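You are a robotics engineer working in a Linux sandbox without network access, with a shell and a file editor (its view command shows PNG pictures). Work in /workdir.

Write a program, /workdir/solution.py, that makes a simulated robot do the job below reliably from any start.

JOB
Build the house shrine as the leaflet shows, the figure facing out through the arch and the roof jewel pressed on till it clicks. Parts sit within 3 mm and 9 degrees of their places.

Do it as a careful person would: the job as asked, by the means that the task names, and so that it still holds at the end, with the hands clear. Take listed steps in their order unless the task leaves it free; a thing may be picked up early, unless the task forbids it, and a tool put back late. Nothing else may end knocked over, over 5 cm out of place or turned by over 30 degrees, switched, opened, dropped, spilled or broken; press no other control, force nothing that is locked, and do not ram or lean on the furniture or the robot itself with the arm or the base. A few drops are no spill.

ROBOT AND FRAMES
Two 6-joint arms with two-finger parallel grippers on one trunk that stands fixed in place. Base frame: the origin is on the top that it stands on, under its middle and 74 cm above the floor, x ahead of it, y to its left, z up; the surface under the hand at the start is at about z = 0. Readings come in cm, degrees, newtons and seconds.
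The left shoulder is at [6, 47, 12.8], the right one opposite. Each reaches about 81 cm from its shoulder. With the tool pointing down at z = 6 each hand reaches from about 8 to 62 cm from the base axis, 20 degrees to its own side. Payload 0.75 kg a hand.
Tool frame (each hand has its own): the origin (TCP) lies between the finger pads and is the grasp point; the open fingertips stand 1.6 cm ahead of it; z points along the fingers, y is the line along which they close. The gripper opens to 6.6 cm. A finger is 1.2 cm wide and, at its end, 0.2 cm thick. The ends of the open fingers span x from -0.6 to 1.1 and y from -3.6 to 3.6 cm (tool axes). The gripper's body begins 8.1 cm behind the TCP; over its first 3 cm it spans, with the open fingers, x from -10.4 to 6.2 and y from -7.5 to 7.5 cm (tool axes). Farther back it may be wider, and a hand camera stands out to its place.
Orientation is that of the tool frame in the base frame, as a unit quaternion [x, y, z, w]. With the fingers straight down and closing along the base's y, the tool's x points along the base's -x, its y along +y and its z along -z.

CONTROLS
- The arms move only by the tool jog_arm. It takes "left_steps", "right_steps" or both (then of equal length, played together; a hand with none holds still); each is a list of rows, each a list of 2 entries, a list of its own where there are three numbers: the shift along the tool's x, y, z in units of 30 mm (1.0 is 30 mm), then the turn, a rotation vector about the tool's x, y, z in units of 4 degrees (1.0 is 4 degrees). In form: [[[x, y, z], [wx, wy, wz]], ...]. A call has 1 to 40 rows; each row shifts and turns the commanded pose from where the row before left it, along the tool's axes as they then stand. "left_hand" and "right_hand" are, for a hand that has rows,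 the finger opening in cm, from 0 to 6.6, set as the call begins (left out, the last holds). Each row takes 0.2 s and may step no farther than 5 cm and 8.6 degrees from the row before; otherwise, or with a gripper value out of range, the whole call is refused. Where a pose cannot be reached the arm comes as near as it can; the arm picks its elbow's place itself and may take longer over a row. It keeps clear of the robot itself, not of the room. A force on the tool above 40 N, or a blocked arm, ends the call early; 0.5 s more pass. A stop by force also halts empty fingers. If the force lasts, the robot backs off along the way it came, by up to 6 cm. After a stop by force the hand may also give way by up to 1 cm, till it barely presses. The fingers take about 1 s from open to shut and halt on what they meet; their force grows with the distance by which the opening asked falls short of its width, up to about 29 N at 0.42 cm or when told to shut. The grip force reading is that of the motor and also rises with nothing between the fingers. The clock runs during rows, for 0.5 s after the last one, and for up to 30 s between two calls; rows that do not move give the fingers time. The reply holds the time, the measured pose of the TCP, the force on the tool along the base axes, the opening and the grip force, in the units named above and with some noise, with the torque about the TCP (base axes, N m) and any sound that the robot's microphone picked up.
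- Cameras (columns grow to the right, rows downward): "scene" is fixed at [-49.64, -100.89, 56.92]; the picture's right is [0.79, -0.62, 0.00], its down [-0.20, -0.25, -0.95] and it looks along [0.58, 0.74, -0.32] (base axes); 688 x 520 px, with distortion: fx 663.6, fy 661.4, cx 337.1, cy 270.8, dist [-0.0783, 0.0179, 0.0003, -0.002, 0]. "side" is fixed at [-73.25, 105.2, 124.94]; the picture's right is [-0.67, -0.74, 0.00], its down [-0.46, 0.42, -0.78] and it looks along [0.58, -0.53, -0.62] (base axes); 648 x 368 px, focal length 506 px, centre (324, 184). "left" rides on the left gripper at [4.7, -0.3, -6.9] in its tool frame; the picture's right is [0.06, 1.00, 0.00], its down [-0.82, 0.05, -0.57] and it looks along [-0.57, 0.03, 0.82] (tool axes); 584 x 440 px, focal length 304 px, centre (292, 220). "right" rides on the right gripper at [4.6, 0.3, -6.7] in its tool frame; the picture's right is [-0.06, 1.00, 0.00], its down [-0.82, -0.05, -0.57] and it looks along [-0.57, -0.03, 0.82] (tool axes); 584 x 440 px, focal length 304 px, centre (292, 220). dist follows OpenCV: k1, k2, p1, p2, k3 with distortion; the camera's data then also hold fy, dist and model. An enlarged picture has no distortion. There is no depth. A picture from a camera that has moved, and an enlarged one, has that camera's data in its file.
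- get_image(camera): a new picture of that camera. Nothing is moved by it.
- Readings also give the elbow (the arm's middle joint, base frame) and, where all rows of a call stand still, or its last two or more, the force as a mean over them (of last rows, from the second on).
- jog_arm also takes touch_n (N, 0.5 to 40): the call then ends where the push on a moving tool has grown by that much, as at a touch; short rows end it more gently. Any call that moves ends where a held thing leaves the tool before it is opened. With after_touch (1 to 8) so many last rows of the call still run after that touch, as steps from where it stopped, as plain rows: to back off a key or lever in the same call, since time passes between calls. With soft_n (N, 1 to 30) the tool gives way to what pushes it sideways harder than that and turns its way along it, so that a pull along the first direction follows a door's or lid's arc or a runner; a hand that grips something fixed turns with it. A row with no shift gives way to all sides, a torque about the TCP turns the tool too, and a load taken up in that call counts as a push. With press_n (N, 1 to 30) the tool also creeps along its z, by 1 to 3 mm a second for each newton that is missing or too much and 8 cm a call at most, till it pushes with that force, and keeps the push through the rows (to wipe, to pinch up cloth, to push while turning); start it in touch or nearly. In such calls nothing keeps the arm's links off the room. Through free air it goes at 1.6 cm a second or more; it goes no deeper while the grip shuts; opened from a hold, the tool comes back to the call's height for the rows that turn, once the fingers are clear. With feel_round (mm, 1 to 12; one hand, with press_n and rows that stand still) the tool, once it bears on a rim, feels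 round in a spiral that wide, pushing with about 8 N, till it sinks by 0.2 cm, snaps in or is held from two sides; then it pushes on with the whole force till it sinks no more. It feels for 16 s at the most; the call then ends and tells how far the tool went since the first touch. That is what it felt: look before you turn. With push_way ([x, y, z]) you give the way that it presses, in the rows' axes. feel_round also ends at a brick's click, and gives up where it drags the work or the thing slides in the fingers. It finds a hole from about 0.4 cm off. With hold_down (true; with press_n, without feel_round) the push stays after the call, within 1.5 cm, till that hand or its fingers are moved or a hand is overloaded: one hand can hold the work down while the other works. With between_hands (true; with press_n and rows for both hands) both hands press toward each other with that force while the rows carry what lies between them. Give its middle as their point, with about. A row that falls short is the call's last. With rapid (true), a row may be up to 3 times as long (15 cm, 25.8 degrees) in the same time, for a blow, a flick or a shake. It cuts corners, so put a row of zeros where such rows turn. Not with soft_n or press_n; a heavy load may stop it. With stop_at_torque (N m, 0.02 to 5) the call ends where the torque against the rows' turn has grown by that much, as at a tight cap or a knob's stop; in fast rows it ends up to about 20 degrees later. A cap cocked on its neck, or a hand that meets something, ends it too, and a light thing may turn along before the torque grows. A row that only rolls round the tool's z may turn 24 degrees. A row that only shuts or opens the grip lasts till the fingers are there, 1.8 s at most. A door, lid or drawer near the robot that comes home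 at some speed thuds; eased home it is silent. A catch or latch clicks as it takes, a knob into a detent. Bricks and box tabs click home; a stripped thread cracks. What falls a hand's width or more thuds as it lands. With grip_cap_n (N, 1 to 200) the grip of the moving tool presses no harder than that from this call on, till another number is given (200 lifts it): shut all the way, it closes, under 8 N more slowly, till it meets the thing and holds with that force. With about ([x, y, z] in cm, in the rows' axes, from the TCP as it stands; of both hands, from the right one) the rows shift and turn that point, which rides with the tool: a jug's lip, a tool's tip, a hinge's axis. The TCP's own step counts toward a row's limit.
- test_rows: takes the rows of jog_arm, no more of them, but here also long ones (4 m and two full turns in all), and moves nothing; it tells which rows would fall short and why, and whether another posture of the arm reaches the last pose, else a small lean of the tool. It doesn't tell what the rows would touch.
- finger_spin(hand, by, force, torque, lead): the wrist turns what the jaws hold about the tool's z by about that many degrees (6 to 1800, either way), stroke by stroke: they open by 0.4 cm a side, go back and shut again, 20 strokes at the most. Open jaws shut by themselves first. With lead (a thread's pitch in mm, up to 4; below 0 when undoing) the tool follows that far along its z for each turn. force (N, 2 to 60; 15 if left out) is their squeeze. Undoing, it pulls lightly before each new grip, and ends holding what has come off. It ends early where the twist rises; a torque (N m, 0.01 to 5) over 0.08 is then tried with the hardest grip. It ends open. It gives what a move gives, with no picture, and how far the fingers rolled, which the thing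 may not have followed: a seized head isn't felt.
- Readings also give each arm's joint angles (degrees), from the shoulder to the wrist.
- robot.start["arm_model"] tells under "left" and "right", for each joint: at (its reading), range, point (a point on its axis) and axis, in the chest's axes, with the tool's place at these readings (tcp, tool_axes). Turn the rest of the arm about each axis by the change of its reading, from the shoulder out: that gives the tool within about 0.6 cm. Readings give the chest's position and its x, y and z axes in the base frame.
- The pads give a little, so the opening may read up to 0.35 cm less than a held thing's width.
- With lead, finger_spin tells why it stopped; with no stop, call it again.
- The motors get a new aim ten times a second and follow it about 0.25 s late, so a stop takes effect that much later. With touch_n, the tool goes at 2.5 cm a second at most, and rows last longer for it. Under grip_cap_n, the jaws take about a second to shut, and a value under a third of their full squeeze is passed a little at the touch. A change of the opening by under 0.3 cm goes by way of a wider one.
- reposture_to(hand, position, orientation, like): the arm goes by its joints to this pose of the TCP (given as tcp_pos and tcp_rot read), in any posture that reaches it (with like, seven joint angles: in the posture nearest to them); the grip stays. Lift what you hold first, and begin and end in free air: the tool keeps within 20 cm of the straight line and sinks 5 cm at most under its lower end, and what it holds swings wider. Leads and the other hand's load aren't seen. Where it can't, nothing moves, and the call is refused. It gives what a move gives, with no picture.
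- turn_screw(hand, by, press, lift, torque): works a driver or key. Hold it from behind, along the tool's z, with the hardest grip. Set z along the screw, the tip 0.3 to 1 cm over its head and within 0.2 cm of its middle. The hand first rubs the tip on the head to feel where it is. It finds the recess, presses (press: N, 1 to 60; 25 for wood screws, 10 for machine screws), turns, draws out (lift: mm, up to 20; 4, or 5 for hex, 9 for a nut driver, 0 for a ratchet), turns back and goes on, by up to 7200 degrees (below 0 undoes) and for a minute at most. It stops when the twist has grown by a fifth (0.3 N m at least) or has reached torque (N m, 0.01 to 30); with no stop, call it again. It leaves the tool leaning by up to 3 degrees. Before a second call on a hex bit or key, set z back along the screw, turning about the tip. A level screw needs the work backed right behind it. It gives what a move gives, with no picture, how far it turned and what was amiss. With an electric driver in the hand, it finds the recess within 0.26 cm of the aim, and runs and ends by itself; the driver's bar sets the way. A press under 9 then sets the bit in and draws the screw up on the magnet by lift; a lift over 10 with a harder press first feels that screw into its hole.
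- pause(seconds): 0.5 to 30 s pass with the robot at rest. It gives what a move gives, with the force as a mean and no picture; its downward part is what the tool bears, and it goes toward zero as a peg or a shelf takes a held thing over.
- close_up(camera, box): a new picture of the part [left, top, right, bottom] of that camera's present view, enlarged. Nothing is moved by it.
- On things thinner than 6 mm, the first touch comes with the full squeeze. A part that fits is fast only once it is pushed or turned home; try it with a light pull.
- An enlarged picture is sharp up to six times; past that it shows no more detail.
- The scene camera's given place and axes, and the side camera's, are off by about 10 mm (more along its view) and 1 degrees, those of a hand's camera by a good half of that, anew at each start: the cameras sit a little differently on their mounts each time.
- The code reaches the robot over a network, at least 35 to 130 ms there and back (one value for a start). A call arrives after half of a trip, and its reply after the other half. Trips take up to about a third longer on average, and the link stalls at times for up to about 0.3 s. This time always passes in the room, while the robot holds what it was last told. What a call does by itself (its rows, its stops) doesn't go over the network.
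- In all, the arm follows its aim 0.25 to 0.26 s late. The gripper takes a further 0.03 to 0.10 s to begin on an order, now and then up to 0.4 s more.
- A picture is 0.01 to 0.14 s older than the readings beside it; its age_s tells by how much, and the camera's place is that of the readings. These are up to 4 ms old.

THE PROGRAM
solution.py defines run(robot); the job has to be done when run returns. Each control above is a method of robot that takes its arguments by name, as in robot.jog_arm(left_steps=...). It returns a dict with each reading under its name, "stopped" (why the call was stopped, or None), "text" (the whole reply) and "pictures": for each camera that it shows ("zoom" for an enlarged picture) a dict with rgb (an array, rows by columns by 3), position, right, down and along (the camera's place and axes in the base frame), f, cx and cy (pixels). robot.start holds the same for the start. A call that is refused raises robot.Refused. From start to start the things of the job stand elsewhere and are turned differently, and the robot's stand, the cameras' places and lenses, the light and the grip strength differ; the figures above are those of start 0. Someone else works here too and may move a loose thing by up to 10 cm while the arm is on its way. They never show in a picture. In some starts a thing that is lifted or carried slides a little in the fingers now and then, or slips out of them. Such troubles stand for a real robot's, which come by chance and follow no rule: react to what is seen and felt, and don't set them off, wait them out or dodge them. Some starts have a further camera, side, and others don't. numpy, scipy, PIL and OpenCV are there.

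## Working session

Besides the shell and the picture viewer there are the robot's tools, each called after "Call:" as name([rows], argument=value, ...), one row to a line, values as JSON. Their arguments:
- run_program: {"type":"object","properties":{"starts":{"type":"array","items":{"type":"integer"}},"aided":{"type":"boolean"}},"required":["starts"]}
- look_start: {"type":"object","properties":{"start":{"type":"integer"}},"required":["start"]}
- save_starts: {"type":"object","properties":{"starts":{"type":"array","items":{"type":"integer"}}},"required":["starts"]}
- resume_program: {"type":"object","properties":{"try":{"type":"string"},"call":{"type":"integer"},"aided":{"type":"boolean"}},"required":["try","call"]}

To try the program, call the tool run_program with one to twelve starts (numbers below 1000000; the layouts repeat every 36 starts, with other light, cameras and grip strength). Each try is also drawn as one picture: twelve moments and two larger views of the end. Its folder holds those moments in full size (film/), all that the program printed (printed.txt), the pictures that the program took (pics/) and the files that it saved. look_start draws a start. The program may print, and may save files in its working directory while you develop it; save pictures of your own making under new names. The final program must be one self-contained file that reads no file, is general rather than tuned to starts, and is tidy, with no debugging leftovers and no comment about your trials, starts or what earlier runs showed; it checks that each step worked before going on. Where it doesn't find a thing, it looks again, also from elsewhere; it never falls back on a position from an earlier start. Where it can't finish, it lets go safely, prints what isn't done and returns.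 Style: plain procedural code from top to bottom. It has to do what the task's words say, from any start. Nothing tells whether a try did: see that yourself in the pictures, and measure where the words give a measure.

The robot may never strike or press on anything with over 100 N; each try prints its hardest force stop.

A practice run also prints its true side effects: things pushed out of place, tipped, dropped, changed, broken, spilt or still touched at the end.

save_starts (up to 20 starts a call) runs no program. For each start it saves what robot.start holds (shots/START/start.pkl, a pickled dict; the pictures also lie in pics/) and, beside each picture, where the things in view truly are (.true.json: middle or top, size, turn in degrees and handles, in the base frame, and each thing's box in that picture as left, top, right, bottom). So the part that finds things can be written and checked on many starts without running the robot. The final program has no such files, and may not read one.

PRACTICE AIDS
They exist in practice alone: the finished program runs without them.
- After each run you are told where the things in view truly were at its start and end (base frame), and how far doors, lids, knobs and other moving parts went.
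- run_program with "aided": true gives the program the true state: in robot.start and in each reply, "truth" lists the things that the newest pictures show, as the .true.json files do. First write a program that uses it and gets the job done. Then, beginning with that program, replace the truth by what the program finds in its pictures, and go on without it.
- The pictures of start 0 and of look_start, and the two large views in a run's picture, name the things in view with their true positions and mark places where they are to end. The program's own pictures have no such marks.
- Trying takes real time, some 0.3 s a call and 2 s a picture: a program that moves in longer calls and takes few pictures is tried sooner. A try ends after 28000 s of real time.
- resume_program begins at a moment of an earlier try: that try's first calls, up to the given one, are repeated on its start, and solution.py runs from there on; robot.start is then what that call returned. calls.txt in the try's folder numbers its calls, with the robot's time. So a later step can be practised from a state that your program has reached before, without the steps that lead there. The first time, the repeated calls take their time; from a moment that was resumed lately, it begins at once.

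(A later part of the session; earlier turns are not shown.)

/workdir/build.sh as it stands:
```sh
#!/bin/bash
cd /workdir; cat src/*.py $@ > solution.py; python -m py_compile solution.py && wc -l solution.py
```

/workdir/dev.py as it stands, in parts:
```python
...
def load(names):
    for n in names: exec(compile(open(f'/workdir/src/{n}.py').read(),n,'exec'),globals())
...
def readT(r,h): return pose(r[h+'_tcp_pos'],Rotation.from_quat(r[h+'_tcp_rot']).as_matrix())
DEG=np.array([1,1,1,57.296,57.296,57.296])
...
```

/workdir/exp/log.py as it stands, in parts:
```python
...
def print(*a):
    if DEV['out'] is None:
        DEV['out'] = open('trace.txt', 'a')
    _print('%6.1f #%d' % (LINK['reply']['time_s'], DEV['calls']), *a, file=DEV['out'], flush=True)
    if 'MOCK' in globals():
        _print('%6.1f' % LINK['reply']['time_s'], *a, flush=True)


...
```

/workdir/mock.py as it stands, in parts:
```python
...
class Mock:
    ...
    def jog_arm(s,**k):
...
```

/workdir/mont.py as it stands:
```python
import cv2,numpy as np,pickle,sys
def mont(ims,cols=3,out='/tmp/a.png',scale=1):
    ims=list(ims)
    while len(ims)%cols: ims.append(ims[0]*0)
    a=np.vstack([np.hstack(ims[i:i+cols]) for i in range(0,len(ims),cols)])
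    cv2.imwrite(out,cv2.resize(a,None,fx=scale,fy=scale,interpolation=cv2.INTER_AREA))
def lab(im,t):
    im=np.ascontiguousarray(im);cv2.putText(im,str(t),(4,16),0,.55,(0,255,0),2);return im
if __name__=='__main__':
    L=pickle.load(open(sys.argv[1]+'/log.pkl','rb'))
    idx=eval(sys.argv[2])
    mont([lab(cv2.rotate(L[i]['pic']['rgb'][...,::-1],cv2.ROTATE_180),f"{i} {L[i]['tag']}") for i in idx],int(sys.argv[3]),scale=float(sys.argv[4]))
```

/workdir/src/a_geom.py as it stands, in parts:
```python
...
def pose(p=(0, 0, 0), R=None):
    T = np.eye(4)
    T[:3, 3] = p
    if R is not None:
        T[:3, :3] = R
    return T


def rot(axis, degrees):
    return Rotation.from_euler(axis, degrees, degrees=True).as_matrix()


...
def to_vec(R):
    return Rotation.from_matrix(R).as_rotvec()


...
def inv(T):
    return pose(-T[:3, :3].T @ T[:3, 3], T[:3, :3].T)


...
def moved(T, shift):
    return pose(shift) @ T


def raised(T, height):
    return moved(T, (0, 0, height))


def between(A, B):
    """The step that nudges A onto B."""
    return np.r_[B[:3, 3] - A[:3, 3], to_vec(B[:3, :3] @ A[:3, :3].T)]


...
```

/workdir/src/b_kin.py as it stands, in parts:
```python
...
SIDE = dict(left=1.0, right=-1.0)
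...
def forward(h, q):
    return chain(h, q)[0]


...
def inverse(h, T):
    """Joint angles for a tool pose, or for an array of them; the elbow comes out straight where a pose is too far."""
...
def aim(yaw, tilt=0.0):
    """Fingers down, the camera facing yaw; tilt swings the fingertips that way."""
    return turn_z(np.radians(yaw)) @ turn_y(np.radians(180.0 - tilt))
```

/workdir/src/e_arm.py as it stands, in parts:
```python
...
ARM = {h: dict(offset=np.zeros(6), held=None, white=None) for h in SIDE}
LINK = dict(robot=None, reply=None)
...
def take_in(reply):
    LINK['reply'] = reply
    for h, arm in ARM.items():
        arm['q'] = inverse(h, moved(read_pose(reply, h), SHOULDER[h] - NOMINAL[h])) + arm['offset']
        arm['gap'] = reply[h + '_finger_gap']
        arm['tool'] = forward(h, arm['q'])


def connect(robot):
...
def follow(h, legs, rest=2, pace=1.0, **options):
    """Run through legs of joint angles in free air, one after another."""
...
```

```bash
cd /workdir && grep -l feel_round exp/*.py src_old/* 2>/dev/null; grep -l press_n exp/*.py; cat > exp/e12.py <<'EOF'


import os, pickle
LOG = []
CMD = {}


def cart(h, poses, tag, rest=2, **options):
    poses = [CMD[h]] + list(poses)
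    steps = [inv(a) @ b for a, b in zip(poses, poses[1:])] + [np.eye(4)] * rest
    rows = [[(s[:3, 3] / 3).tolist(), (np.degrees(to_vec(s[:3, :3])) / 4).tolist()] for s in steps]
    r = LINK['robot'].jog_arm(**{h + '_steps': rows}, **options)
    take_in(r)
    CMD[h] = poses[-1]
    LOG.append(dict(tag=tag, h=h, poses=np.array(poses), r={k: v for k, v in r.items() if k not in ('pictures', 'text')}))


def run(robot):
    connect(robot)
    seed = int(os.getcwd().split('start')[-1].split('/')[0])
    h, q = [('right', [65, 11, 94, 0, 75, -133]), ('left', [67, 27, 67, 2, 72, -6]), ('right', [65, 2, 80, -8, 91, 49]), ('left', [70, 14, 89, -7, 85, 30])][seed % 4]
    for g in SIDE:
        follow(g, [[inverse(g, pose((22, 33 * SIDE[g], 28), aim(-35 * SIDE[g])))]])
    goal = forward(h, np.array(q, float))
    goal[2, 3] = max(goal[2, 3], 19)
    follow(h, [[inverse(h, raised(goal, 6))], [inverse(h, goal)]])
    CMD[h] = forward(h, ARM[h]['command'])
    turn = lambda axis, d: goal @ pose(R=rot(axis, d))
    for k in range(10):
        cart(h, [raised(goal, z) for z in (1.2, 2.5, 1.5, 0.6, 0)], 'same')
    for k in range(8):
        cart(h, [raised(goal, z) for z in (1.2, 2.5, 1.5, 0.6, 0.4, 0.3, 0.2, 0.1, 0)], 'samefine')
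    for k in range(8):
        cart(h, [raised(goal, z) for z in (1.2, 2.5, 1.5, 0.6, 0)], 'sametouch', touch_n=35)
    for axis in 'zy':
        for k in range(22):
            cart(h, [turn(axis, k * 0.07 - d) for d in (3, 3, 1.5, 0)], 'sweep' + axis)
    for axis in (0, 1):
        for k in range(20):
            cart(h, [moved(goal, np.eye(3)[axis] * (k * 0.015 - d)) for d in (1.5, 1.5, 0.7, 0)], 'shift%d' % axis)
    for axis in 'zy':
        cart(h, [turn(axis, -3), goal], 'pre')
        for k in range(20):
            cart(h, [turn(axis, k * 0.07)], 'ramp' + axis)
    cart(h, [moved(goal, (-1.5, 0, 0)), goal], 'pre')
    for k in range(20):
        cart(h, [moved(goal, (k * 0.02, 0, 0))], 'ramp0')
    for k in range(20):
        cart(h, [moved(goal, (k * 0.015, 0, z)) for z in (1.2, 2.5, 1.5, 0.6, 0)], 'stroke0')
    pickle.dump(dict(log=LOG, goal=goal), open('L.pkl', 'wb'))
    print(' ' * 1500)
EOF
./build.sh exp/e12.py
```

```text
1846 solution.py
```

Call:
run_program(starts=[0,1,2,3])

```text
start 0: the program ran to its end; ended at 356 s after 196 calls; force stops 0; side effects: none; picture: runs/021_start0/film.png
truly, at the start (base frame, cm): shrine base middle [17.3, 3.4, 1.7], turned -88.0 degrees; lotus seat middle [37.3, 0.4, 1.3], turned -165.0 degrees; robed figure middle [47.5, -1.9, 3.7], turned -47.0 degrees; leaf halo middle [32.0, -29.4, 6.6], turned -7.0 degrees; lattice panel middle [34.1, -11.7, 6.5], turned -7.0 degrees; arch panel middle [33.6, -16.1, 6.5], turned -7.0 degrees; lattice panel middle [33.1, -20.5, 6.5], turned -7.0 degrees; plain panel middle [32.6, -24.8, 6.5], turned -7.0 degrees; grooved post middle [17.2, 33.8, 8.0], turned -68.0 degrees; grooved post middle [19.0, 29.1, 8.0], turned -68.0 degrees;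 grooved post middle [20.9, 24.5, 8.0], turned -68.0 degrees; grooved post middle [22.8, 19.8, 8.0], turned -68.0 degrees; ceiling board middle [42.1, 22.8, 1.2], turned -107.0 degrees; shrine roof middle [42.6, 44.2, 3.0], turned -51.0 degrees; candlestick middle [31.4, 1.8, 3.2], turned -53.0 degrees; candlestick middle [60.2, -25.0, 3.2], turned 144.0 degrees
truly, at the end (base frame, cm): shrine base middle [17.3, 3.4, 1.7], turned -88.0 degrees; lotus seat middle [37.3, 0.4, 1.3], turned -165.0 degrees; robed figure middle [47.5, -1.9, 3.7], turned -47.0 degrees; leaf halo middle [32.0, -29.4, 6.6], turned -7.0 degrees; lattice panel middle [34.1, -11.7, 6.5], turned -7.0 degrees; arch panel middle [33.6, -16.1, 6.5], turned -7.0 degrees; lattice panel middle [33.1, -20.5, 6.5], turned -7.0 degrees; plain panel middle [32.6, -24.8, 6.5], turned -7.0 degrees; grooved post middle [17.2, 33.8, 8.0], turned -68.0 degrees; grooved post middle [19.0, 29.1, 8.0], turned -68.0 degrees; grooved post middle [20.9, 24.5, 8.0], turned -68.0 degrees; grooved post middle [22.8, 19.8, 8.0], turned -68.0 degrees; ceiling board middle [42.1, 22.8, 1.2], turned -107.0 degrees; shrine roof middle [42.6, 44.2, 3.0], turned -51.0 degrees; candlestick middle [31.4, 1.8, 3.2], turned -53.0 degrees; candlestick middle [60.2, -25.0, 3.2], turned 144.0 degrees

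start 1: the program ran to its end; ended at 350 s after 196 calls; force stops 0; side effects: none; picture: runs/021_start1/film.png
truly, at the start (base frame, cm): shrine base middle [20.9, 1.5, 1.7], turned -65.0 degrees; lotus seat middle [41.6, -3.6, 1.3], turned 179.0 degrees; robed figure middle [35.2, -31.9, 3.7], turned 47.0 degrees; leaf halo middle [43.7, -42.3, 6.6], turned 1.0 degrees; lattice panel middle [43.5, -24.6, 6.5], turned 1.0 degrees; arch panel middle [43.6, -29.0, 6.5], turned 1.0 degrees; lattice panel middle [43.6, -33.4, 6.5], turned 1.0 degrees; plain panel middle [43.7, -37.8, 6.5], turned 1.0 degrees; grooved post middle [25.4, 36.3, 8.0], turned -108.0 degrees; grooved post middle [23.9, 31.5, 8.0], turned -108.0 degrees; grooved post middle [22.3, 26.8, 8.0], turned -108.0 degrees; grooved post middle [20.7, 22.0, 8.0], turned -108.0 degrees; ceiling board middle [43.7, 16.1, 1.2], turned -95.0 degrees; shrine roof middle [49.6, 39.5, 3.0], turned 60.0 degrees; candlestick middle [43.1, -14.8, 3.2], turned -55.0 degrees; candlestick middle [32.0, -23.4, 3.2], turned -86.0 degrees
truly, at the end (base frame, cm): shrine base middle [20.9, 1.5, 1.7], turned -65.0 degrees; lotus seat middle [41.6, -3.6, 1.3], turned 179.0 degrees; robed figure middle [35.2, -31.9, 3.7], turned 47.0 degrees; leaf halo middle [43.7, -42.3, 6.6], turned 1.0 degrees; lattice panel middle [43.5, -24.6, 6.5], turned 1.0 degrees; arch panel middle [43.6, -29.0, 6.5], turned 1.0 degrees; lattice panel middle [43.6, -33.4, 6.5], turned 1.0 degrees; plain panel middle [43.7, -37.8, 6.5], turned 1.0 degrees; grooved post middle [25.4, 36.3, 8.0], turned -108.0 degrees; grooved post middle [23.9, 31.5, 8.0], turned -108.0 degrees; grooved post middle [22.3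, 26.8, 8.0], turned -108.0 degrees; grooved post middle [20.7, 22.0, 8.0], turned -108.0 degrees; ceiling board middle [43.7, 16.1, 1.2], turned -95.0 degrees; shrine roof middle [49.6, 39.5, 3.0], turned 60.0 degrees; candlestick middle [43.1, -14.8, 3.2], turned -55.0 degrees; candlestick middle [32.0, -23.4, 3.2], turned -86.0 degrees

start 2: the program ran to its end; ended at 344 s after 196 calls; force stops 0; side effects: none; picture: runs/021_start2/film.png
truly, at the start (base frame, cm): shrine base middle [36.1, 2.6, 1.7], turned -85.0 degrees; lotus seat middle [20.5, -34.9, 1.3], turned 40.0 degrees; robed figure middle [15.1, -2.4, 3.7], turned -69.0 degrees; leaf halo middle [30.5, -38.0, 6.6], turned -1.0 degrees; lattice panel middle [30.9, -20.2, 6.5], turned -1.0 degrees; arch panel middle [30.8, -24.6, 6.5], turned -1.0 degrees; lattice panel middle [30.7, -29.0, 6.5], turned -1.0 degrees; plain panel middle [30.6, -33.4, 6.5], turned -1.0 degrees; grooved post middle [26.6, 32.5, 8.0], turned -79.0 degrees; grooved post middle [27.6, 27.6, 8.0], turned -79.0 degrees; grooved post middle [28.5, 22.7, 8.0], turned -79.0 degrees; grooved post middle [29.5, 17.8, 8.0], turned -79.0 degrees; ceiling board middle [43.9, 22.2, 1.2], turned -81.0 degrees; shrine roof middle [49.1, 41.4, 3.0], turned -165.0 degrees; candlestick middle [31.8, -48.9, 3.2], turned -7.0 degrees; candlestick middle [50.6, -6.8, 3.2], turned 44.0 degrees
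truly, at the end (base frame, cm): shrine base middle [36.1, 2.6, 1.7], turned -85.0 degrees; lotus seat middle [20.5, -34.9, 1.3], turned 40.0 degrees; robed figure middle [15.1, -2.4, 3.7], turned -69.0 degrees; leaf halo middle [30.5, -38.0, 6.6], turned -1.0 degrees; lattice panel middle [30.9, -20.2, 6.5], turned -1.0 degrees; arch panel middle [30.8, -24.6, 6.5], turned -1.0 degrees; lattice panel middle [30.7, -29.0, 6.5], turned -1.0 degrees; plain panel middle [30.6, -33.4, 6.5], turned -1.0 degrees; grooved post middle [26.6, 32.5, 8.0], turned -79.0 degrees; grooved post middle [27.6, 27.6, 8.0], turned -79.0 degrees; grooved post middle [28.5, 22.7, 8.0], turned -79.0 degrees; grooved post middle [29.5, 17.8, 8.0], turned -79.0 degrees; ceiling board middle [43.9, 22.2, 1.2], turned -81.0 degrees; shrine roof middle [49.1, 41.4, 3.0], turned -165.0 degrees; candlestick middle [31.8, -48.9, 3.2], turned -7.0 degrees; candlestick middle [50.6, -6.8, 3.2], turned 44.0 degrees

start 3: the program ran to its end; ended at 339 s after 196 calls; force stops 0; side effects: none; picture: runs/021_start3/film.png
truly, at the start (base frame, cm): shrine base middle [35.2, 2.1, 1.7], turned -90.0 degrees; lotus seat middle [9.2, -10.7, 1.3], turned -147.0 degrees; robed figure middle [49.5, -26.9, 3.7], turned 51.0 degrees; leaf halo middle [41.2, -31.4, 6.6], turned 2.0 degrees; lattice panel middle [40.7, -13.7, 6.5], turned 2.0 degrees; arch panel middle [40.8, -18.1, 6.5], turned 2.0 degrees; lattice panel middle [41.0, -22.5, 6.5], turned 2.0 degrees; plain panel middle [41.1, -26.9, 6.5], turned 2.0 degrees; grooved post middle [17.0, 30.4, 8.0], turned -71.0 degrees; grooved post middle [18.6, 25.7, 8.0], turned -71.0 degrees; grooved post middle [20.2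, 20.9, 8.0], turned -71.0 degrees; grooved post middle [21.8, 16.2, 8.0], turned -71.0 degrees; ceiling board middle [41.9, 20.4, 1.2], turned -94.0 degrees; shrine roof middle [52.8, 40.2, 3.0], turned -174.0 degrees; candlestick middle [33.6, -45.4, 3.2], turned -80.0 degrees; candlestick middle [48.3, -2.8, 3.2], turned 137.0 degrees
truly, at the end (base frame, cm): shrine base middle [35.2, 2.1, 1.7], turned -90.0 degrees; lotus seat middle [9.2, -10.7, 1.3], turned -147.0 degrees; robed figure middle [49.5, -26.9, 3.7], turned 51.0 degrees; leaf halo middle [41.2, -31.4, 6.6], turned 2.0 degrees; lattice panel middle [40.7, -13.7, 6.5], turned 2.0 degrees; arch panel middle [40.8, -18.1, 6.5], turned 2.0 degrees; lattice panel middle [41.0, -22.5, 6.5], turned 2.0 degrees; plain panel middle [41.1, -26.9, 6.5], turned 2.0 degrees; grooved post middle [17.0, 30.4, 8.0], turned -71.0 degrees; grooved post middle [18.6, 25.7, 8.0], turned -71.0 degrees; grooved post middle [20.2, 20.9, 8.0], turned -71.0 degrees; grooved post middle [21.8, 16.2, 8.0], turned -71.0 degrees; ceiling board middle [41.9, 20.4, 1.2], turned -94.0 degrees; shrine roof middle [52.8, 40.2, 3.0], turned -174.0 degrees; candlestick middle [33.6, -45.4, 3.2], turned -80.0 degrees; candlestick middle [48.3, -2.8, 3.2], turned 137.0 degrees
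```

```bash
cd /workdir && cat > t.py <<'EOF'
from dev import *
for s in (0,1):
    L=pickle.load(open(f'runs/021_start{s}/L.pkl','rb'));goal=L['goal'];last=None
    print('=====',s)
    for l in L['log']:
        h=l['h'];T=readT(l['r'],h);q=inverse(h,T);qc=inverse(h,l['poses'][-1])
        if s==1 and not l['tag'].startswith('same') : continue
        if l['tag']!=last: print(l['tag']);last=l['tag']
        print('  ',np.round(between(goal,T)*DEG*(10,10,10,1,1,1),1),'dq',np.round(q-inverse(h,goal),2),'F',l['r'][h+'_ft_force'],l['r'][h+'_wrist_torque'])
EOF
python t.py | cut -c1-150 | head -150
```

```text
===== 0
same
   [ 0.3 -0.9  3.7  0.1 -0.2  0.2] dq [-0.03 -0.34 -0.25 -0.13  0.37 -0.21] F [0.3, 1.3, 1.7] [-0.11, 0.01, 0.02]
   [ 0.1 -1.2  3.5  0.1 -0.2  0.1] dq [-0.03 -0.4  -0.13 -0.13  0.31 -0.08] F [1.4, 2.2, 1.2] [-0.11, 0.02, 0.02]
   [ 0.2 -0.7  4.1  0.3 -0.2  0.1] dq [-0.04 -0.38 -0.27 -0.06  0.33 -0.1 ] F [0.4, 1.1, 2.1] [-0.1, 0.06, -0.01]
   [ 0.1 -1.1  3.6  0.1 -0.2  0.1] dq [-0.02 -0.39 -0.17 -0.13  0.33 -0.07] F [0.6, 2.0, 2.1] [-0.13, 0.04, 0.0]
   [ 0.  -1.4  2.   0.  -0.1  0.1] dq [-0.04 -0.32  0.04 -0.1   0.21 -0.09] F [0.3, 1.7, 1.6] [-0.11, 0.05, -0.02]
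   [-0.1 -1.3  2.9  0.1 -0.2  0.1] dq [-0.01 -0.43  0.02 -0.13  0.18 -0.06] F [1.4, 1.2, 2.0] [-0.07, 0.08, 0.04]
   [ 0.1 -1.   2.6  0.1 -0.5  0.1] dq [ 0.11 -0.38  0.01 -0.38  0.11  0.08] F [0.7, 2.0, 1.7] [-0.08, 0.08, 0.02]
   [-0.3 -1.2  2.8  0.1 -0.3  0.1] dq [ 0.1  -0.4   0.01 -0.29  0.2   0.07] F [0.9, 1.3, 1.5] [-0.1, 0.05, 0.02]
   [-0.7 -0.7  3.   0.1 -0.3  0.1] dq [ 0.18 -0.35 -0.1  -0.29  0.26  0.15] F [1.5, 2.1, 1.9] [-0.07, 0.05, 0.01]
   [-0.6 -0.5  3.4  0.1 -0.3  0.1] dq [ 0.18 -0.31 -0.23 -0.29  0.35  0.15] F [0.5, 1.1, 1.5] [-0.07, 0.04, 0.01]
samefine
   [-0.5 -0.8  2.2  0.1 -0.3  0.1] dq [ 0.15 -0.34  0.04 -0.29  0.11  0.12] F [0.9, 1.6, 1.6] [-0.08, 0.06, -0.01]
   [-0.1 -0.6  3.5  0.1 -0.3 -0.1] dq [ 0.11 -0.29 -0.28 -0.29  0.38  0.19] F [0.5, 2.4, 1.6] [-0.08, 0.07, 0.0]
   [-0.6 -1.1  1.8  0.1 -0.3  0.1] dq [ 0.15 -0.39  0.19 -0.29  0.01  0.11] F [0.6, 2.3, 2.3] [-0.11, 0.05, -0.02]
   [-0.3 -0.7  3.   0.2 -0.4  0.1] dq [ 0.15 -0.43  0.   -0.32  0.07  0.12] F [1.2, 1.9, 2.4] [-0.07, 0.08, -0.03]
   [-0.2 -0.5  3.1  0.2 -0.4  0.1] dq [ 0.15 -0.38 -0.07 -0.32  0.11  0.11] F [1.7, 1.9, 1.9] [-0.09, 0.04, 0.02]
   [-0.3 -0.6  3.2  0.2 -0.4  0.1] dq [ 0.15 -0.41 -0.06 -0.32  0.12  0.12] F [1.4, 1.5, 1.8] [-0.07, 0.07, 0.0]
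   [-0.2 -0.5  4.   0.2 -0.4  0.1] dq [ 0.15 -0.4  -0.23 -0.32  0.27  0.11] F [0.6, 1.8, 1.7] [-0.1, 0.06, 0.02]
   [-0.2 -0.9  2.   0.1 -0.5  0.1] dq [ 0.16 -0.37  0.12 -0.38 -0.01  0.13] F [1.6, 2.6, 1.7] [-0.09, 0.03, 0.02]
sametouch
   [-0.1 -0.4  3.7  0.2 -0.4  0.1] dq [ 0.14 -0.37 -0.21 -0.32  0.23  0.11] F [0.7, 0.6, 1.4] [-0.07, 0.09, -0.03]
   [-0.6 -1.2  2.8  0.1 -0.3  0.1] dq [ 0.14 -0.43  0.04 -0.29  0.19  0.11] F [1.2, 1.3, 1.6] [-0.11, 0.04, 0.04]
   [-0.6 -1.1  3.1  0.1 -0.3  0.1] dq [ 0.15 -0.41 -0.03 -0.29  0.26  0.11] F [1.0, 1.7, 1.5] [-0.12, 0.07, -0.02]
   [ 0.3 -1.   3.5  0.1 -0.5  0.1] dq [ 0.09 -0.37 -0.17 -0.38  0.28  0.06] F [1.5, 2.3, 2.2] [-0.11, 0.08, 0.0]
   [ 0.4 -0.8  3.   0.1 -0.3  0.1] dq [ 0.04 -0.28 -0.2  -0.29  0.28  0.  ] F [0.3, 1.7, 2.3] [-0.08, 0.05, 0.01]
   [-0.1 -1.9  1.4 -0.1 -0.4  0.1] dq [ 0.07 -0.42  0.31 -0.35  0.02  0.04] F [1.2, 1.4, 2.2] [-0.08, 0.03, -0.01]
   [ 0.2 -0.7  3.6  0.2 -0.3  0.1] dq [ 0.04 -0.35 -0.22 -0.22  0.28 -0.  ] F [0.6, 2.2, 1.3] [-0.05, 0.05, -0.02]
   [ 0.3 -0.7  3.6  0.2 -0.3  0.1] dq [ 0.02 -0.34 -0.23 -0.22  0.28 -0.02] F [1.1, 2.0, 1.0] [-0.12, 0.04, 0.05]
sweepz
   [-0.1 -0.5  2.6  0.3 -0.2  0.5] dq [ 0.01 -0.35 -0.03 -0.06  0.06 -0.52] F [-0.8, -0.6, 0.3] [0.06, -0.06, 0.01]
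   [ 0.4 -1.1  2.4  0.1 -0.3  0.1] dq [ 0.02 -0.32 -0.02 -0.29  0.15 -0.02] F [0.9, 1.9, 1.7] [-0.07, 0.05, 0.03]
   [-0.1 -1.1  2.1  0.  -0.2  0.4] dq [ 0.04 -0.32  0.03 -0.19  0.16 -0.36] F [0.6, 1.5, 1.8] [-0.1, 0.02, 0.03]
   [-0.1 -1.3  1.8  0.  -0.2  0.2] dq [ 0.02 -0.35  0.12 -0.19  0.09 -0.15] F [1.1, 2.3, 1.3] [-0.08, 0.06, 0.0]
   [-0.3 -1.4  1.6  0.  -0.2 -0.1] dq [ 0.04 -0.38  0.2  -0.19  0.05  0.11] F [1.1, 1.1, 1.3] [-0.09, 0.03, -0.02]
   [-0.7 -1.1  1.4 -0.1 -0.2  0.3] dq [ 0.15 -0.29  0.12 -0.25  0.13 -0.14] F [-0.7, 0.0, 0.3] [-0.06, -0.03, 0.02]
   [-0.8 -1.   1.3  0.  -0.2  0.1] dq [ 0.13 -0.34  0.21 -0.19 -0.    0.09] F [0.4, -0.1, -0.4] [-0.09, 0.0, 0.01]
   [-0.7 -1.1  1.1 -0.1 -0.2  0.1] dq [ 0.15 -0.28  0.18 -0.25  0.08  0.11] F [1.3, 0.3, 0.8] [-0.1, 0.06, 0.03]
   [-0.8 -1.3  0.7  0.  -0.2 -0.2] dq [ 0.11 -0.39  0.39 -0.19 -0.13  0.3 ] F [0.2, 1.6, 1.3] [-0.11, 0.05, 0.01]
   [-0.8 -1.3  0.6 -0.1 -0.1 -0.3] dq [ 0.1  -0.28  0.26 -0.16  0.05  0.39] F [-0.9, -0.6, -1.5] [0.0, -0.03, 0.02]
   [-0.7 -1.3  0.7 -0.1 -0.1 -0.2] dq [ 0.09 -0.27  0.23 -0.16  0.07  0.27] F [-0.4, 0.2, -0.2] [-0.03, -0.02, 0.01]
   [-0.6 -1.3  0.7 -0.1 -0.2 -0.4] dq [ 0.12 -0.3   0.28 -0.26 -0.01  0.54] F [0.2, -0.4, 0.1] [-0.03, -0.05, 0.03]
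   [-0.6 -1.4  0.6 -0.1 -0.1 -0.8] dq [ 0.07 -0.28  0.26 -0.16  0.05  0.83] F [0.4, 1.9, 1.6] [-0.11, -0.02, 0.02]
   [-0.7 -1.5  0.5 -0.1 -0.1 -0.4] dq [ 0.07 -0.3   0.31 -0.16  0.02  0.48] F [0.0, 0.4, 2.3] [-0.03, -0.01, 0.02]
   [-0.7 -1.4  0.6  0.  -0.1 -0.6] dq [ 0.05 -0.35  0.36 -0.1  -0.07  0.68] F [0.2, -0.5, -0.2] [0.01, -0.04, 0.02]
   [-0.6 -1.3  0.7 -0.1 -0.1 -0.9] dq [ 0.07 -0.26  0.22 -0.16  0.07  0.95] F [0.3, -1.2, -0.6] [0.0, -0.01, 0.05]
   [-0.3 -1.6  1.2 -0.1 -0.2 -0.8] dq [ 0.06 -0.34  0.23 -0.26  0.08  0.84] F [-1.1, -1.2, -0.6] [0.04, 0.02, 0.0]
   [ 0.1 -1.7  1.3 -0.1 -0.4 -0.9] dq [ 0.05 -0.37  0.25 -0.35  0.02  0.95] F [1.2, -2.2, -1.1] [0.08, -0.03, 0.0]
   [ 0.2 -1.7  1.4 -0.1 -0.4 -1.1] dq [ 0.04 -0.36  0.22 -0.35  0.05  1.16] F [-0.5, -1.4, -1.4] [0.09, 0.04, 0.01]
   [-0.5 -1.4  1.3  0.  -0.1 -1. ] dq [ 0.02 -0.34  0.22 -0.1   0.06  1.01] F [-0.1, 1.3, 1.7] [-0.05, -0.05, 0.0]
   [-0.5 -1.5  1.1 -0.1 -0.1 -0.9] dq [ 0.05 -0.29  0.19 -0.16  0.14  0.93] F [0.9, 1.3, 0.9] [-0.07, 0.05, 0.0]
   [-0.6 -1.6  1.  -0.1 -0.1 -1.1] dq [ 0.06 -0.32  0.24 -0.16  0.11  1.16] F [0.4, 0.8, 0.5] [-0.03, 0.0, 0.0]
sweepy
   [ 0.4 -0.7  0.5 -0.3  0.2  0.1] dq [-0.13  0.12 -0.26  0.06  0.46 -0.19] F [2.0, 1.2, 0.6] [-0.06, 0.05, 0.04]
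   [ 1.1 -0.4  0.1 -0.4 -0.2 -0.1] dq [ 0.    0.24 -0.34 -0.35  0.42  0.09] F [1.9, 2.0, 0.6] [-0.08, 0.06, 0.03]
   [ 0.9 -0.3 -1.  -0.6  0.   0.1] dq [-0.03  0.41 -0.36 -0.23  0.49 -0.07] F [0.2, 3.0, 1.8] [-0.08, 0.06, 0.01]
   [ 1.1 -0.7 -2.2 -0.6  0.1  0.2] dq [-0.12  0.42 -0.14 -0.13  0.33 -0.3 ] F [2.4, 3.1, 1.8] [-0.1, 0.05, 0.02]
   [ 0.4 -0.2 -2.  -0.5  0.   0.3] dq [ 0.01  0.34 -0.07 -0.16  0.18 -0.28] F [1.7, 4.1, 1.0] [-0.12, 0.1, -0.02]
   [ 1.1 -0.4 -4.6 -0.5 -0.1  0.3] dq [-0.04  0.36  0.39 -0.26 -0.37 -0.32] F [2.2, 4.2, 0.9] [-0.08, 0.01, -0.02]
   [ 0.7  0.6 -3.1 -0.3 -0.2  0.1] dq [ 0.08  0.37  0.09 -0.29 -0.24  0.05] F [1.4, 3.7, 1.9] [-0.1, 0.07, 0.04]
   [ 1.1 -0.4 -2.6 -0.4 -0.2  0.2] dq [ 0.    0.28  0.12 -0.35 -0.08 -0.15] F [2.1, 2.9, 2.0] [-0.1, 0.09, 0.02]
   [ 0.9 -0.3 -3.6 -0.4 -0.2  0.3] dq [ 0.04  0.3   0.28 -0.35 -0.27 -0.23] F [1.1, 3.0, 1.3] [-0.12, 0.09, 0.01]
   [ 0.7  0.  -3.9 -0.4 -0.4  0.3] dq [ 0.17  0.26  0.4  -0.54 -0.47 -0.08] F [1.5, 4.0, 1.2] [-0.02, 0.01, 0.02]
   [ 1.4  0.4 -2.9 -0.3 -0.4  0.2] dq [ 0.08  0.3   0.15 -0.48 -0.36 -0.07] F [1.0, 3.4, 2.2] [-0.07, 0.03, 0.02]
   [ 0.5  0.4 -4.  -0.3 -0.4  0.2] dq [ 0.19  0.25  0.43 -0.48 -0.59  0.05] F [1.8, 3.6, 1.1] [-0.09, 0.04, 0.0]
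   [ 0.9 -0.1 -3.7 -0.5 -0.5  0.3] dq [ 0.22  0.27  0.34 -0.7  -0.39 -0.02] F [1.7, 3.8, 1.5] [-0.09, 0.04, 0.02]
   [ 0.5  0.2 -4.2 -0.4 -0.5  0.3] dq [ 0.26  0.24  0.48 -0.64 -0.6   0.01] F [1.0, 2.8, 1.7] [-0.03, 0.05, 0.02]
   [ 0.4  0.  -5.3 -0.4 -0.6 -0.1] dq [ 0.3   0.17  0.78 -0.73 -0.89  0.43] F [2.3, 3.7, -0.1] [-0.03, 0.05, 0.0]
   [ 0.9  0.2 -4.3 -0.3 -0.9 -0.1] dq [ 0.35  0.15  0.63 -0.93 -0.84  0.49] F [2.6, 4.4, 1.4] [-0.09, 0.05, 0.03]
   [ 0.9  0.4 -4.7 -0.3 -0.9 -0.1] dq [ 0.36  0.19  0.65 -0.93 -0.9   0.5 ] F [1.4, 3.5, 2.0] [-0.08, 0.06, -0.02]
   [ 0.9  0.1 -4.2 -0.3 -0.8  0.1] dq [ 0.29  0.17  0.58 -0.83 -0.75  0.31] F [2.1, 2.7, 1.5] [-0.1, 0.06, 0.04]
   [ 1.   0.7 -3.9 -0.2 -1.   0.1] dq [ 0.38  0.13  0.58 -0.96 -0.93  0.41] F [1.4, 3.3, 2.1] [-0.09, 0.06, 0.0]
   [ 1.3 -0.2 -3.6 -0.3 -1.   0.1] dq [ 0.32  0.05  0.63 -1.02 -0.8   0.36] F [1.7, 2.8, 1.8] [-0.11, 0.05, 0.02]
   [ 1.  -0.3 -5.1 -0.3 -1.   0.1] dq [ 0.35  0.04  0.93 -1.02 -1.1   0.4 ] F [2.3, 2.8, 1.0] [-0.08, 0.01, 0.04]
   [ 1.2 -0.2 -4.4 -0.3 -1.2  0.2] dq [ 0.43 -0.03  0.89 -1.21 -1.12  0.36] F [1.7, 4.5, 1.4] [-0.08, 0.07, 0.0]
shift0
   [-1.5 -2.  -3.1 -0.7  0.  -0.1] dq [ 0.21  0.01  0.58 -0.29  0.04  0.29] F [-1.6, -2.5, -1.8] [0.09, -0.06, -0.02]
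   [-1.4 -2.  -2.9 -0.7  0.  -0.1] dq [ 0.2   0.02  0.53 -0.29  0.08  0.28] F [-1.2, -2.0, -2.1] [0.12, -0.06, -0.04]
   [-1.8 -3.  -4.2 -0.8  0.1 -0.1] dq [ 0.17 -0.06  0.89 -0.26 -0.04  0.25] F [0.0, -1.3, -2.1] [0.05, -0.04, 0.01]
   [-1.8 -2.9 -3.7 -0.7  0.1 -0.1] dq [ 0.15 -0.11  0.87 -0.19 -0.05  0.22] F [-2.0, -2.6, -2.2] [0.06, -0.08, 0.0]
   [-1.7 -2.3 -2.4 -0.6 -0.1 -0.1] dq [ 0.23 -0.17  0.7  -0.32 -0.05  0.32] F [-1.2, -2.8, -2.7] [0.03, -0.05, -0.01]
   [-1.4 -2.8 -2.7 -0.6  0.  -0.1] dq [ 0.12 -0.19  0.78 -0.22 -0.05  0.19] F [-2.0, -3.5, -2.9] [0.04, -0.03, -0.05]
   [ 0.2 -2.9 -1.9 -0.6 -0.1  0.1] dq [-0.05 -0.13  0.55 -0.32  0.06 -0.08] F [-0.7, -2.3, -1.5] [0.06, -0.02, -0.05]
   [ 0.7 -2.8 -1.7 -0.3 -0.1  0.1] dq [-0.17 -0.21  0.61 -0.19 -0.12 -0.21] F [-0.6, -3.2, -2.3] [0.09, -0.04, 0.01]
   [ 0.7 -3.2 -1.7 -0.3 -0.1  0.1] dq [-0.19 -0.28  0.7  -0.19 -0.14 -0.23] F [-1.0, -2.5, -2.3] [0.03, -0.03, 0.0]
   [ 0.  -3.3 -3.  -0.5  0.   0.1] dq [-0.12 -0.22  0.88 -0.16 -0.21 -0.17] F [-1.6, -2.2, -2.4] [0.02, -0.02, 0.01]
   [-0.2 -2.9 -3.2 -0.3 -0.1  0.1] dq [-0.06 -0.27  0.98 -0.19 -0.43 -0.1 ] F [-1.2, -2.1, -2.0] [0.03, -0.04, -0.01]
   [ 1.2 -2.4 -0.7 -0.2 -0.1  0.1] dq [-0.19 -0.22  0.43 -0.22 -0.09 -0.23] F [-1.8, -3.4, -1.6] [0.09, -0.07, -0.03]
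   [ 0.2 -3.1 -1.9 -0.5 -0.1  0.1] dq [-0.09 -0.23  0.68 -0.26 -0.07 -0.12] F [-0.5, -3.3, -1.6] [0.06, -0.04, 0.0]
   [ 1.3 -3.2 -1.6 -0.3 -0.1  0.1] dq [-0.27 -0.23  0.62 -0.19 -0.1  -0.31] F [-1.4, -2.5, -1.8] [0.1, -0.06, 0.02]
   [ 0.8 -2.8 -0.7 -0.3 -0.1  0.1] dq [-0.18 -0.22  0.43 -0.19  0.07 -0.22] F [-2.1, -2.7, -1.4] [0.12, -0.07, -0.01]
   [ 1.2 -3.1 -0.7 -0.3 -0.1  0.1] dq [-0.25 -0.24  0.45 -0.19  0.07 -0.29] F [-1.8, -3.2, -2.5] [0.12, -0.08, 0.0]
   [ 1.7 -2.6  0.1 -0.2 -0.1  0.1] dq [-0.27 -0.23  0.29 -0.22  0.06 -0.31] F [-0.6, -3.0, -1.5] [0.09, -0.08, 0.02]
   [ 1.6 -2.2  0.3 -0.2 -0.1  0.1] dq [-0.23 -0.17  0.17 -0.22  0.12 -0.27] F [-1.1, -3.6, -2.4] [0.09, -0.06, 0.01]
   [ 1.8 -3.2 -0.8 -0.3 -0.1  0.1] dq [-0.33 -0.2   0.43 -0.19  0.06 -0.37] F [-0.5, -3.5, -2.1] [0.06, -0.01, 0.01]
   [ 1.7 -2.4  0.1 -0.2 -0.1  0.1] dq [-0.26 -0.19  0.24 -0.22  0.08 -0.3 ] F [-1.5, -2.9, -1.6] [0.09, -0.05, -0.02]
shift1
   [ 1.3 -4.   1.9  0.2 -0.3  0.1] dq [-0.3  -0.81  0.73 -0.22 -0.21 -0.34] F [-1.4, -4.1, -1.9] [0.08, -0.03, -0.02]
   [ 1.5 -4.3  2.6  0.2 -0.3  0.1] dq [-0.35 -0.86  0.66 -0.22 -0.09 -0.39] F [-1.8, -4.5, -1.9] [0.09, -0.05, -0.01]
   [ 1.2 -3.6  1.9  0.2 -0.3  0.1] dq [-0.27 -0.75  0.65 -0.22 -0.19 -0.31] F [-1.6, -4.5, -1.2] [0.1, -0.08, -0.01]
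   [ 1.2 -3.1  1.7  0.2 -0.3  0.1] dq [-0.24 -0.66  0.57 -0.22 -0.19 -0.28] F [-1.4, -5.9, -1.4] [0.09, -0.04, 0.02]
   [ 0.9 -3.6  2.   0.2 -0.3  0.1] dq [-0.23 -0.78  0.67 -0.22 -0.18 -0.27] F [-2.7, -4.2, -1.9] [0.06, -0.02, 0.01]
   [ 1.4 -2.8  2.5  0.2 -0.3  0.1] dq [-0.24 -0.6   0.34 -0.22 -0.02 -0.28] F [-1.5, -3.7, -2.1] [0.11, -0.06, 0.01]
   [ 1.1 -2.3  2.6  0.2 -0.3  0.1] dq [-0.17 -0.54  0.24 -0.22  0.02 -0.22] F [-1.6, -4.6, -2.0] [0.11, -0.07, 0.01]
   [ 1.1 -2.9  2.7  0.2 -0.3  0.1] dq [-0.21 -0.65  0.36 -0.22  0.   -0.25] F [-0.7, -3.9, -1.9] [0.12, -0.04, 0.0]
   [ 1.6 -2.2  3.1  0.2 -0.3  0.1] dq [-0.23 -0.49  0.07 -0.22  0.13 -0.27] F [-1.9, -4.5, -1.5] [0.07, -0.07, 0.06]
   [ 1.5 -2.9  2.9  0.2 -0.3  0.1] dq [-0.26 -0.62  0.28 -0.22  0.05 -0.3 ] F [-2.0, -3.4, -2.1] [0.07, -0.05, 0.02]
   [ 1.1 -2.9  2.5  0.2 -0.3  0.1] dq [-0.21 -0.65  0.39 -0.22 -0.04 -0.25] F [-1.9, -4.0, -1.7] [0.06, -0.05, 0.01]
   [ 0.7 -2.3  2.6  0.2 -0.3  0.1] dq [-0.12 -0.58  0.28 -0.22  0.01 -0.16] F [-1.7, -4.9, -1.0] [0.08, -0.07, 0.01]
   [ 0.6 -2.   3.6  0.2 -0.3  0.1] dq [-0.09 -0.55  0.05 -0.22  0.21 -0.13] F [-1.1, -3.3, -1.9] [0.13, -0.06, 0.02]
   [ 0.8 -1.4  2.9  0.2 -0.3  0.1] dq [-0.08 -0.41  0.   -0.22  0.12 -0.12] F [-2.7, -4.6, -1.9] [0.09, -0.07, 0.02]
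   [ 2.  -0.8  2.3  0.1 -0.2  0.1] dq [-0.25 -0.16 -0.23 -0.13  0.16 -0.3 ] F [-1.6, -4.3, -1.5] [0.11, -0.06, 0.04]
   [ 1.5 -0.4  1.8  0.1 -0.2  0.1] dq [-0.16 -0.12 -0.18 -0.13  0.08 -0.21] F [-2.4, -3.5, -3.1] [0.13, -0.04, 0.01]
   [ 1.9 -1.2  2.2  0.2 -0.3  0.1] dq [-0.21 -0.28 -0.04 -0.22  0.03 -0.25] F [-1.7, -4.5, -3.2] [0.06, -0.06, 0.0]
   [ 2.  -0.7  1.9  0.1 -0.2  0.1] dq [-0.24 -0.13 -0.18 -0.13  0.09 -0.29] F [-1.2, -3.9, -2.5] [0.08, -0.06, 0.0]
   [ 2.  -0.4  2.9  0.1 -0.2  0.1] dq [-0.22 -0.1  -0.43 -0.13  0.3  -0.27] F [-1.8, -4.9, -2.0] [0.11, -0.1, 0.01]
   [ 1.1 -0.5  2.3  0.1 -0.2  0.1] dq [-0.11 -0.18 -0.2  -0.13  0.15 -0.16] F [-1.2, -4.3, -2.7] [0.11, -0.05, 0.03]
pre
   [ 0.9 -0.9  2.3  0.  -0.2  0.2] dq [-0.08 -0.2  -0.17 -0.19  0.24 -0.25] F [0.0, 1.5, 0.5] [-0.1, 0.0, 0.01]
rampz
   [ 0.9 -1.   2.1  0.  -0.2  0.2] dq [-0.09 -0.22 -0.11 -0.19  0.2  -0.26] F [0.3, 0.1, 1.0] [-0.13, 0.02, -0.01]
   [ 0.9 -1.   1.9  0.  -0.2  0.2] dq [-0.09 -0.21 -0.08 -0.19  0.16 -0.26] F [0.3, 1.2, 1.4] [-0.07, 0.05, 0.04]
   [ 1.  -1.   1.9  0.  -0.2  0.2] dq [-0.1  -0.2  -0.09 -0.19  0.16 -0.27] F [-1.1, -1.9, -0.4] [0.0, -0.03, 0.02]
   [ 1.1 -0.9  2.   0.  -0.2  0.2] dq [-0.11 -0.18 -0.14 -0.19  0.19 -0.28] F [-1.0, -1.6, 0.0] [-0.01, 0.01, -0.01]
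   [ 1.5 -0.9  1.8  0.  -0.2  0.1] dq [-0.16 -0.14 -0.15 -0.19  0.16 -0.2 ] F [1.0, 0.6, -0.4] [-0.02, -0.01, -0.01]
   [ 1.6 -1.   1.8  0.  -0.2  0.1] dq [-0.18 -0.15 -0.14 -0.19  0.16 -0.22] F [0.0, 0.1, 0.0] [-0.08, -0.02, 0.02]
   [ 1.6 -1.   1.7  0.  -0.2  0.1] dq [-0.18 -0.15 -0.12 -0.19  0.14 -0.22] F [0.0, 0.1, -0.2] [-0.04, -0.02, 0.04]
   [ 1.7 -1.   1.7  0.1 -0.3 -0.4] dq [-0.14 -0.19 -0.07 -0.29  0.07  0.28] F [-0.5, -0.2, -0.3] [0.02, 0.01, -0.01]
   [ 1.7 -0.9  1.7  0.1 -0.3 -0.4] dq [-0.14 -0.17 -0.1  -0.29  0.07  0.28] F [-0.6, -0.4, -1.1] [0.02, 0.03, 0.0]
   [ 1.6 -0.8  1.7  0.1 -0.3 -0.4] dq [-0.12 -0.16 -0.11 -0.29  0.08  0.3 ] F [0.0, -0.8, -0.2] [0.0, -0.01, 0.01]
   [ 1.6 -0.8  1.7  0.1 -0.3 -0.4] dq [-0.12 -0.16 -0.11 -0.29  0.08  0.3 ] F [-0.3, -1.0, -0.3] [0.0, -0.01, -0.02]
   [ 1.5 -0.7  1.7  0.1 -0.3 -0.4] dq [-0.1  -0.15 -0.12 -0.29  0.08  0.32] F [0.2, -1.1, 0.2] [0.01, 0.03, -0.01]
   [ 1.2 -0.6  1.7  0.1 -0.3 -0.8] dq [-0.05 -0.16 -0.11 -0.29  0.08  0.72] F [-0.7, -0.5, 0.9] [-0.06, 0.01, 0.0]
   [ 1.2 -0.5  1.6  0.1 -0.3 -0.8] dq [-0.05 -0.14 -0.12 -0.29  0.07  0.73] F [-0.6, 0.5, 1.1] [-0.11, 0.0, 0.04]
   [ 1.3 -0.5  1.6  0.1 -0.3 -0.8] dq [-0.06 -0.13 -0.13 -0.29  0.07  0.72] F [0.0, -0.4, 1.2] [-0.06, 0.0, -0.02]
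   [ 1.3 -0.5  1.5  0.1 -0.3 -0.8] dq [-0.06 -0.13 -0.11 -0.29  0.05  0.72] F [0.4, 0.4, 0.3] [-0.08, 0.01, -0.02]
   [ 1.2 -0.6  1.3  0.  -0.2 -0.8] dq [-0.1  -0.11 -0.1  -0.19  0.08  0.67] F [0.1, 1.6, 0.8] [-0.08, 0.0, 0.03]
   [ 1.2 -0.5  1.1  0.  -0.2 -0.8] dq [-0.09 -0.09 -0.09 -0.19  0.05  0.67] F [-0.4, 0.2, 0.8] [-0.08, 0.05, -0.03]
   [ 1.2 -0.5  1.1  0.  -0.2 -0.8] dq [-0.09 -0.09 -0.09 -0.19  0.05  0.67] F [-0.6, -1.5, -0.2] [-0.03, -0.04, 0.02]
   [ 0.9 -0.4  1.   0.  -0.2 -1.1] dq [-0.05 -0.09 -0.07 -0.19  0.03  1.06] F [1.0, 2.5, 0.2] [-0.1, 0.06, 0.0]
pre
   [ 2.7 -0.1  1.3  0.  -0.1  0.1] dq [-0.31  0.15 -0.45 -0.09  0.24 -0.36] F [1.9, 2.1, 2.5] [-0.09, 0.06, 0.05]
rampy
   [ 2.6 -0.2  1.1  0.  -0.1  0.1] dq [-0.3   0.12 -0.38 -0.09  0.19 -0.35] F [2.3, 3.7, 1.6] [-0.08, 0.05, -0.01]
   [ 2.5 -0.3  0.8 -0.1 -0.1  0.1] dq [-0.26  0.17 -0.38 -0.16  0.24 -0.31] F [1.5, 1.0, 1.3] [-0.09, 0.07, 0.0]
   [ 2.5 -0.6  0.9 -0.1 -0.   0.1] dq [-0.33  0.16 -0.38 -0.06  0.32 -0.38] F [2.0, 1.4, 0.7] [-0.08, 0.07, 0.0]
   [ 2.4 -0.6  0.7 -0.1 -0.1  0.1] dq [-0.27  0.11 -0.28 -0.16  0.2  -0.31] F [1.0, 2.5, 1.6] [-0.09, 0.02, -0.02]
   [ 2.4 -0.7  0.5 -0.1 -0.   0.1] dq [-0.32  0.14 -0.28 -0.06  0.24 -0.37] F [0.1, 2.3, 1.8] [-0.11, 0.05, 0.01]
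   [ 2.4  0.   0.1  0.1 -0.5  0.2] dq [-0.12  0.03 -0.05 -0.38 -0.23 -0.28] F [0.9, 1.9, 1.3] [-0.12, 0.08, 0.01]Exception ignored on flushing sys.stdout:
BrokenPipeError: [Errno 32] Broken pipe
```

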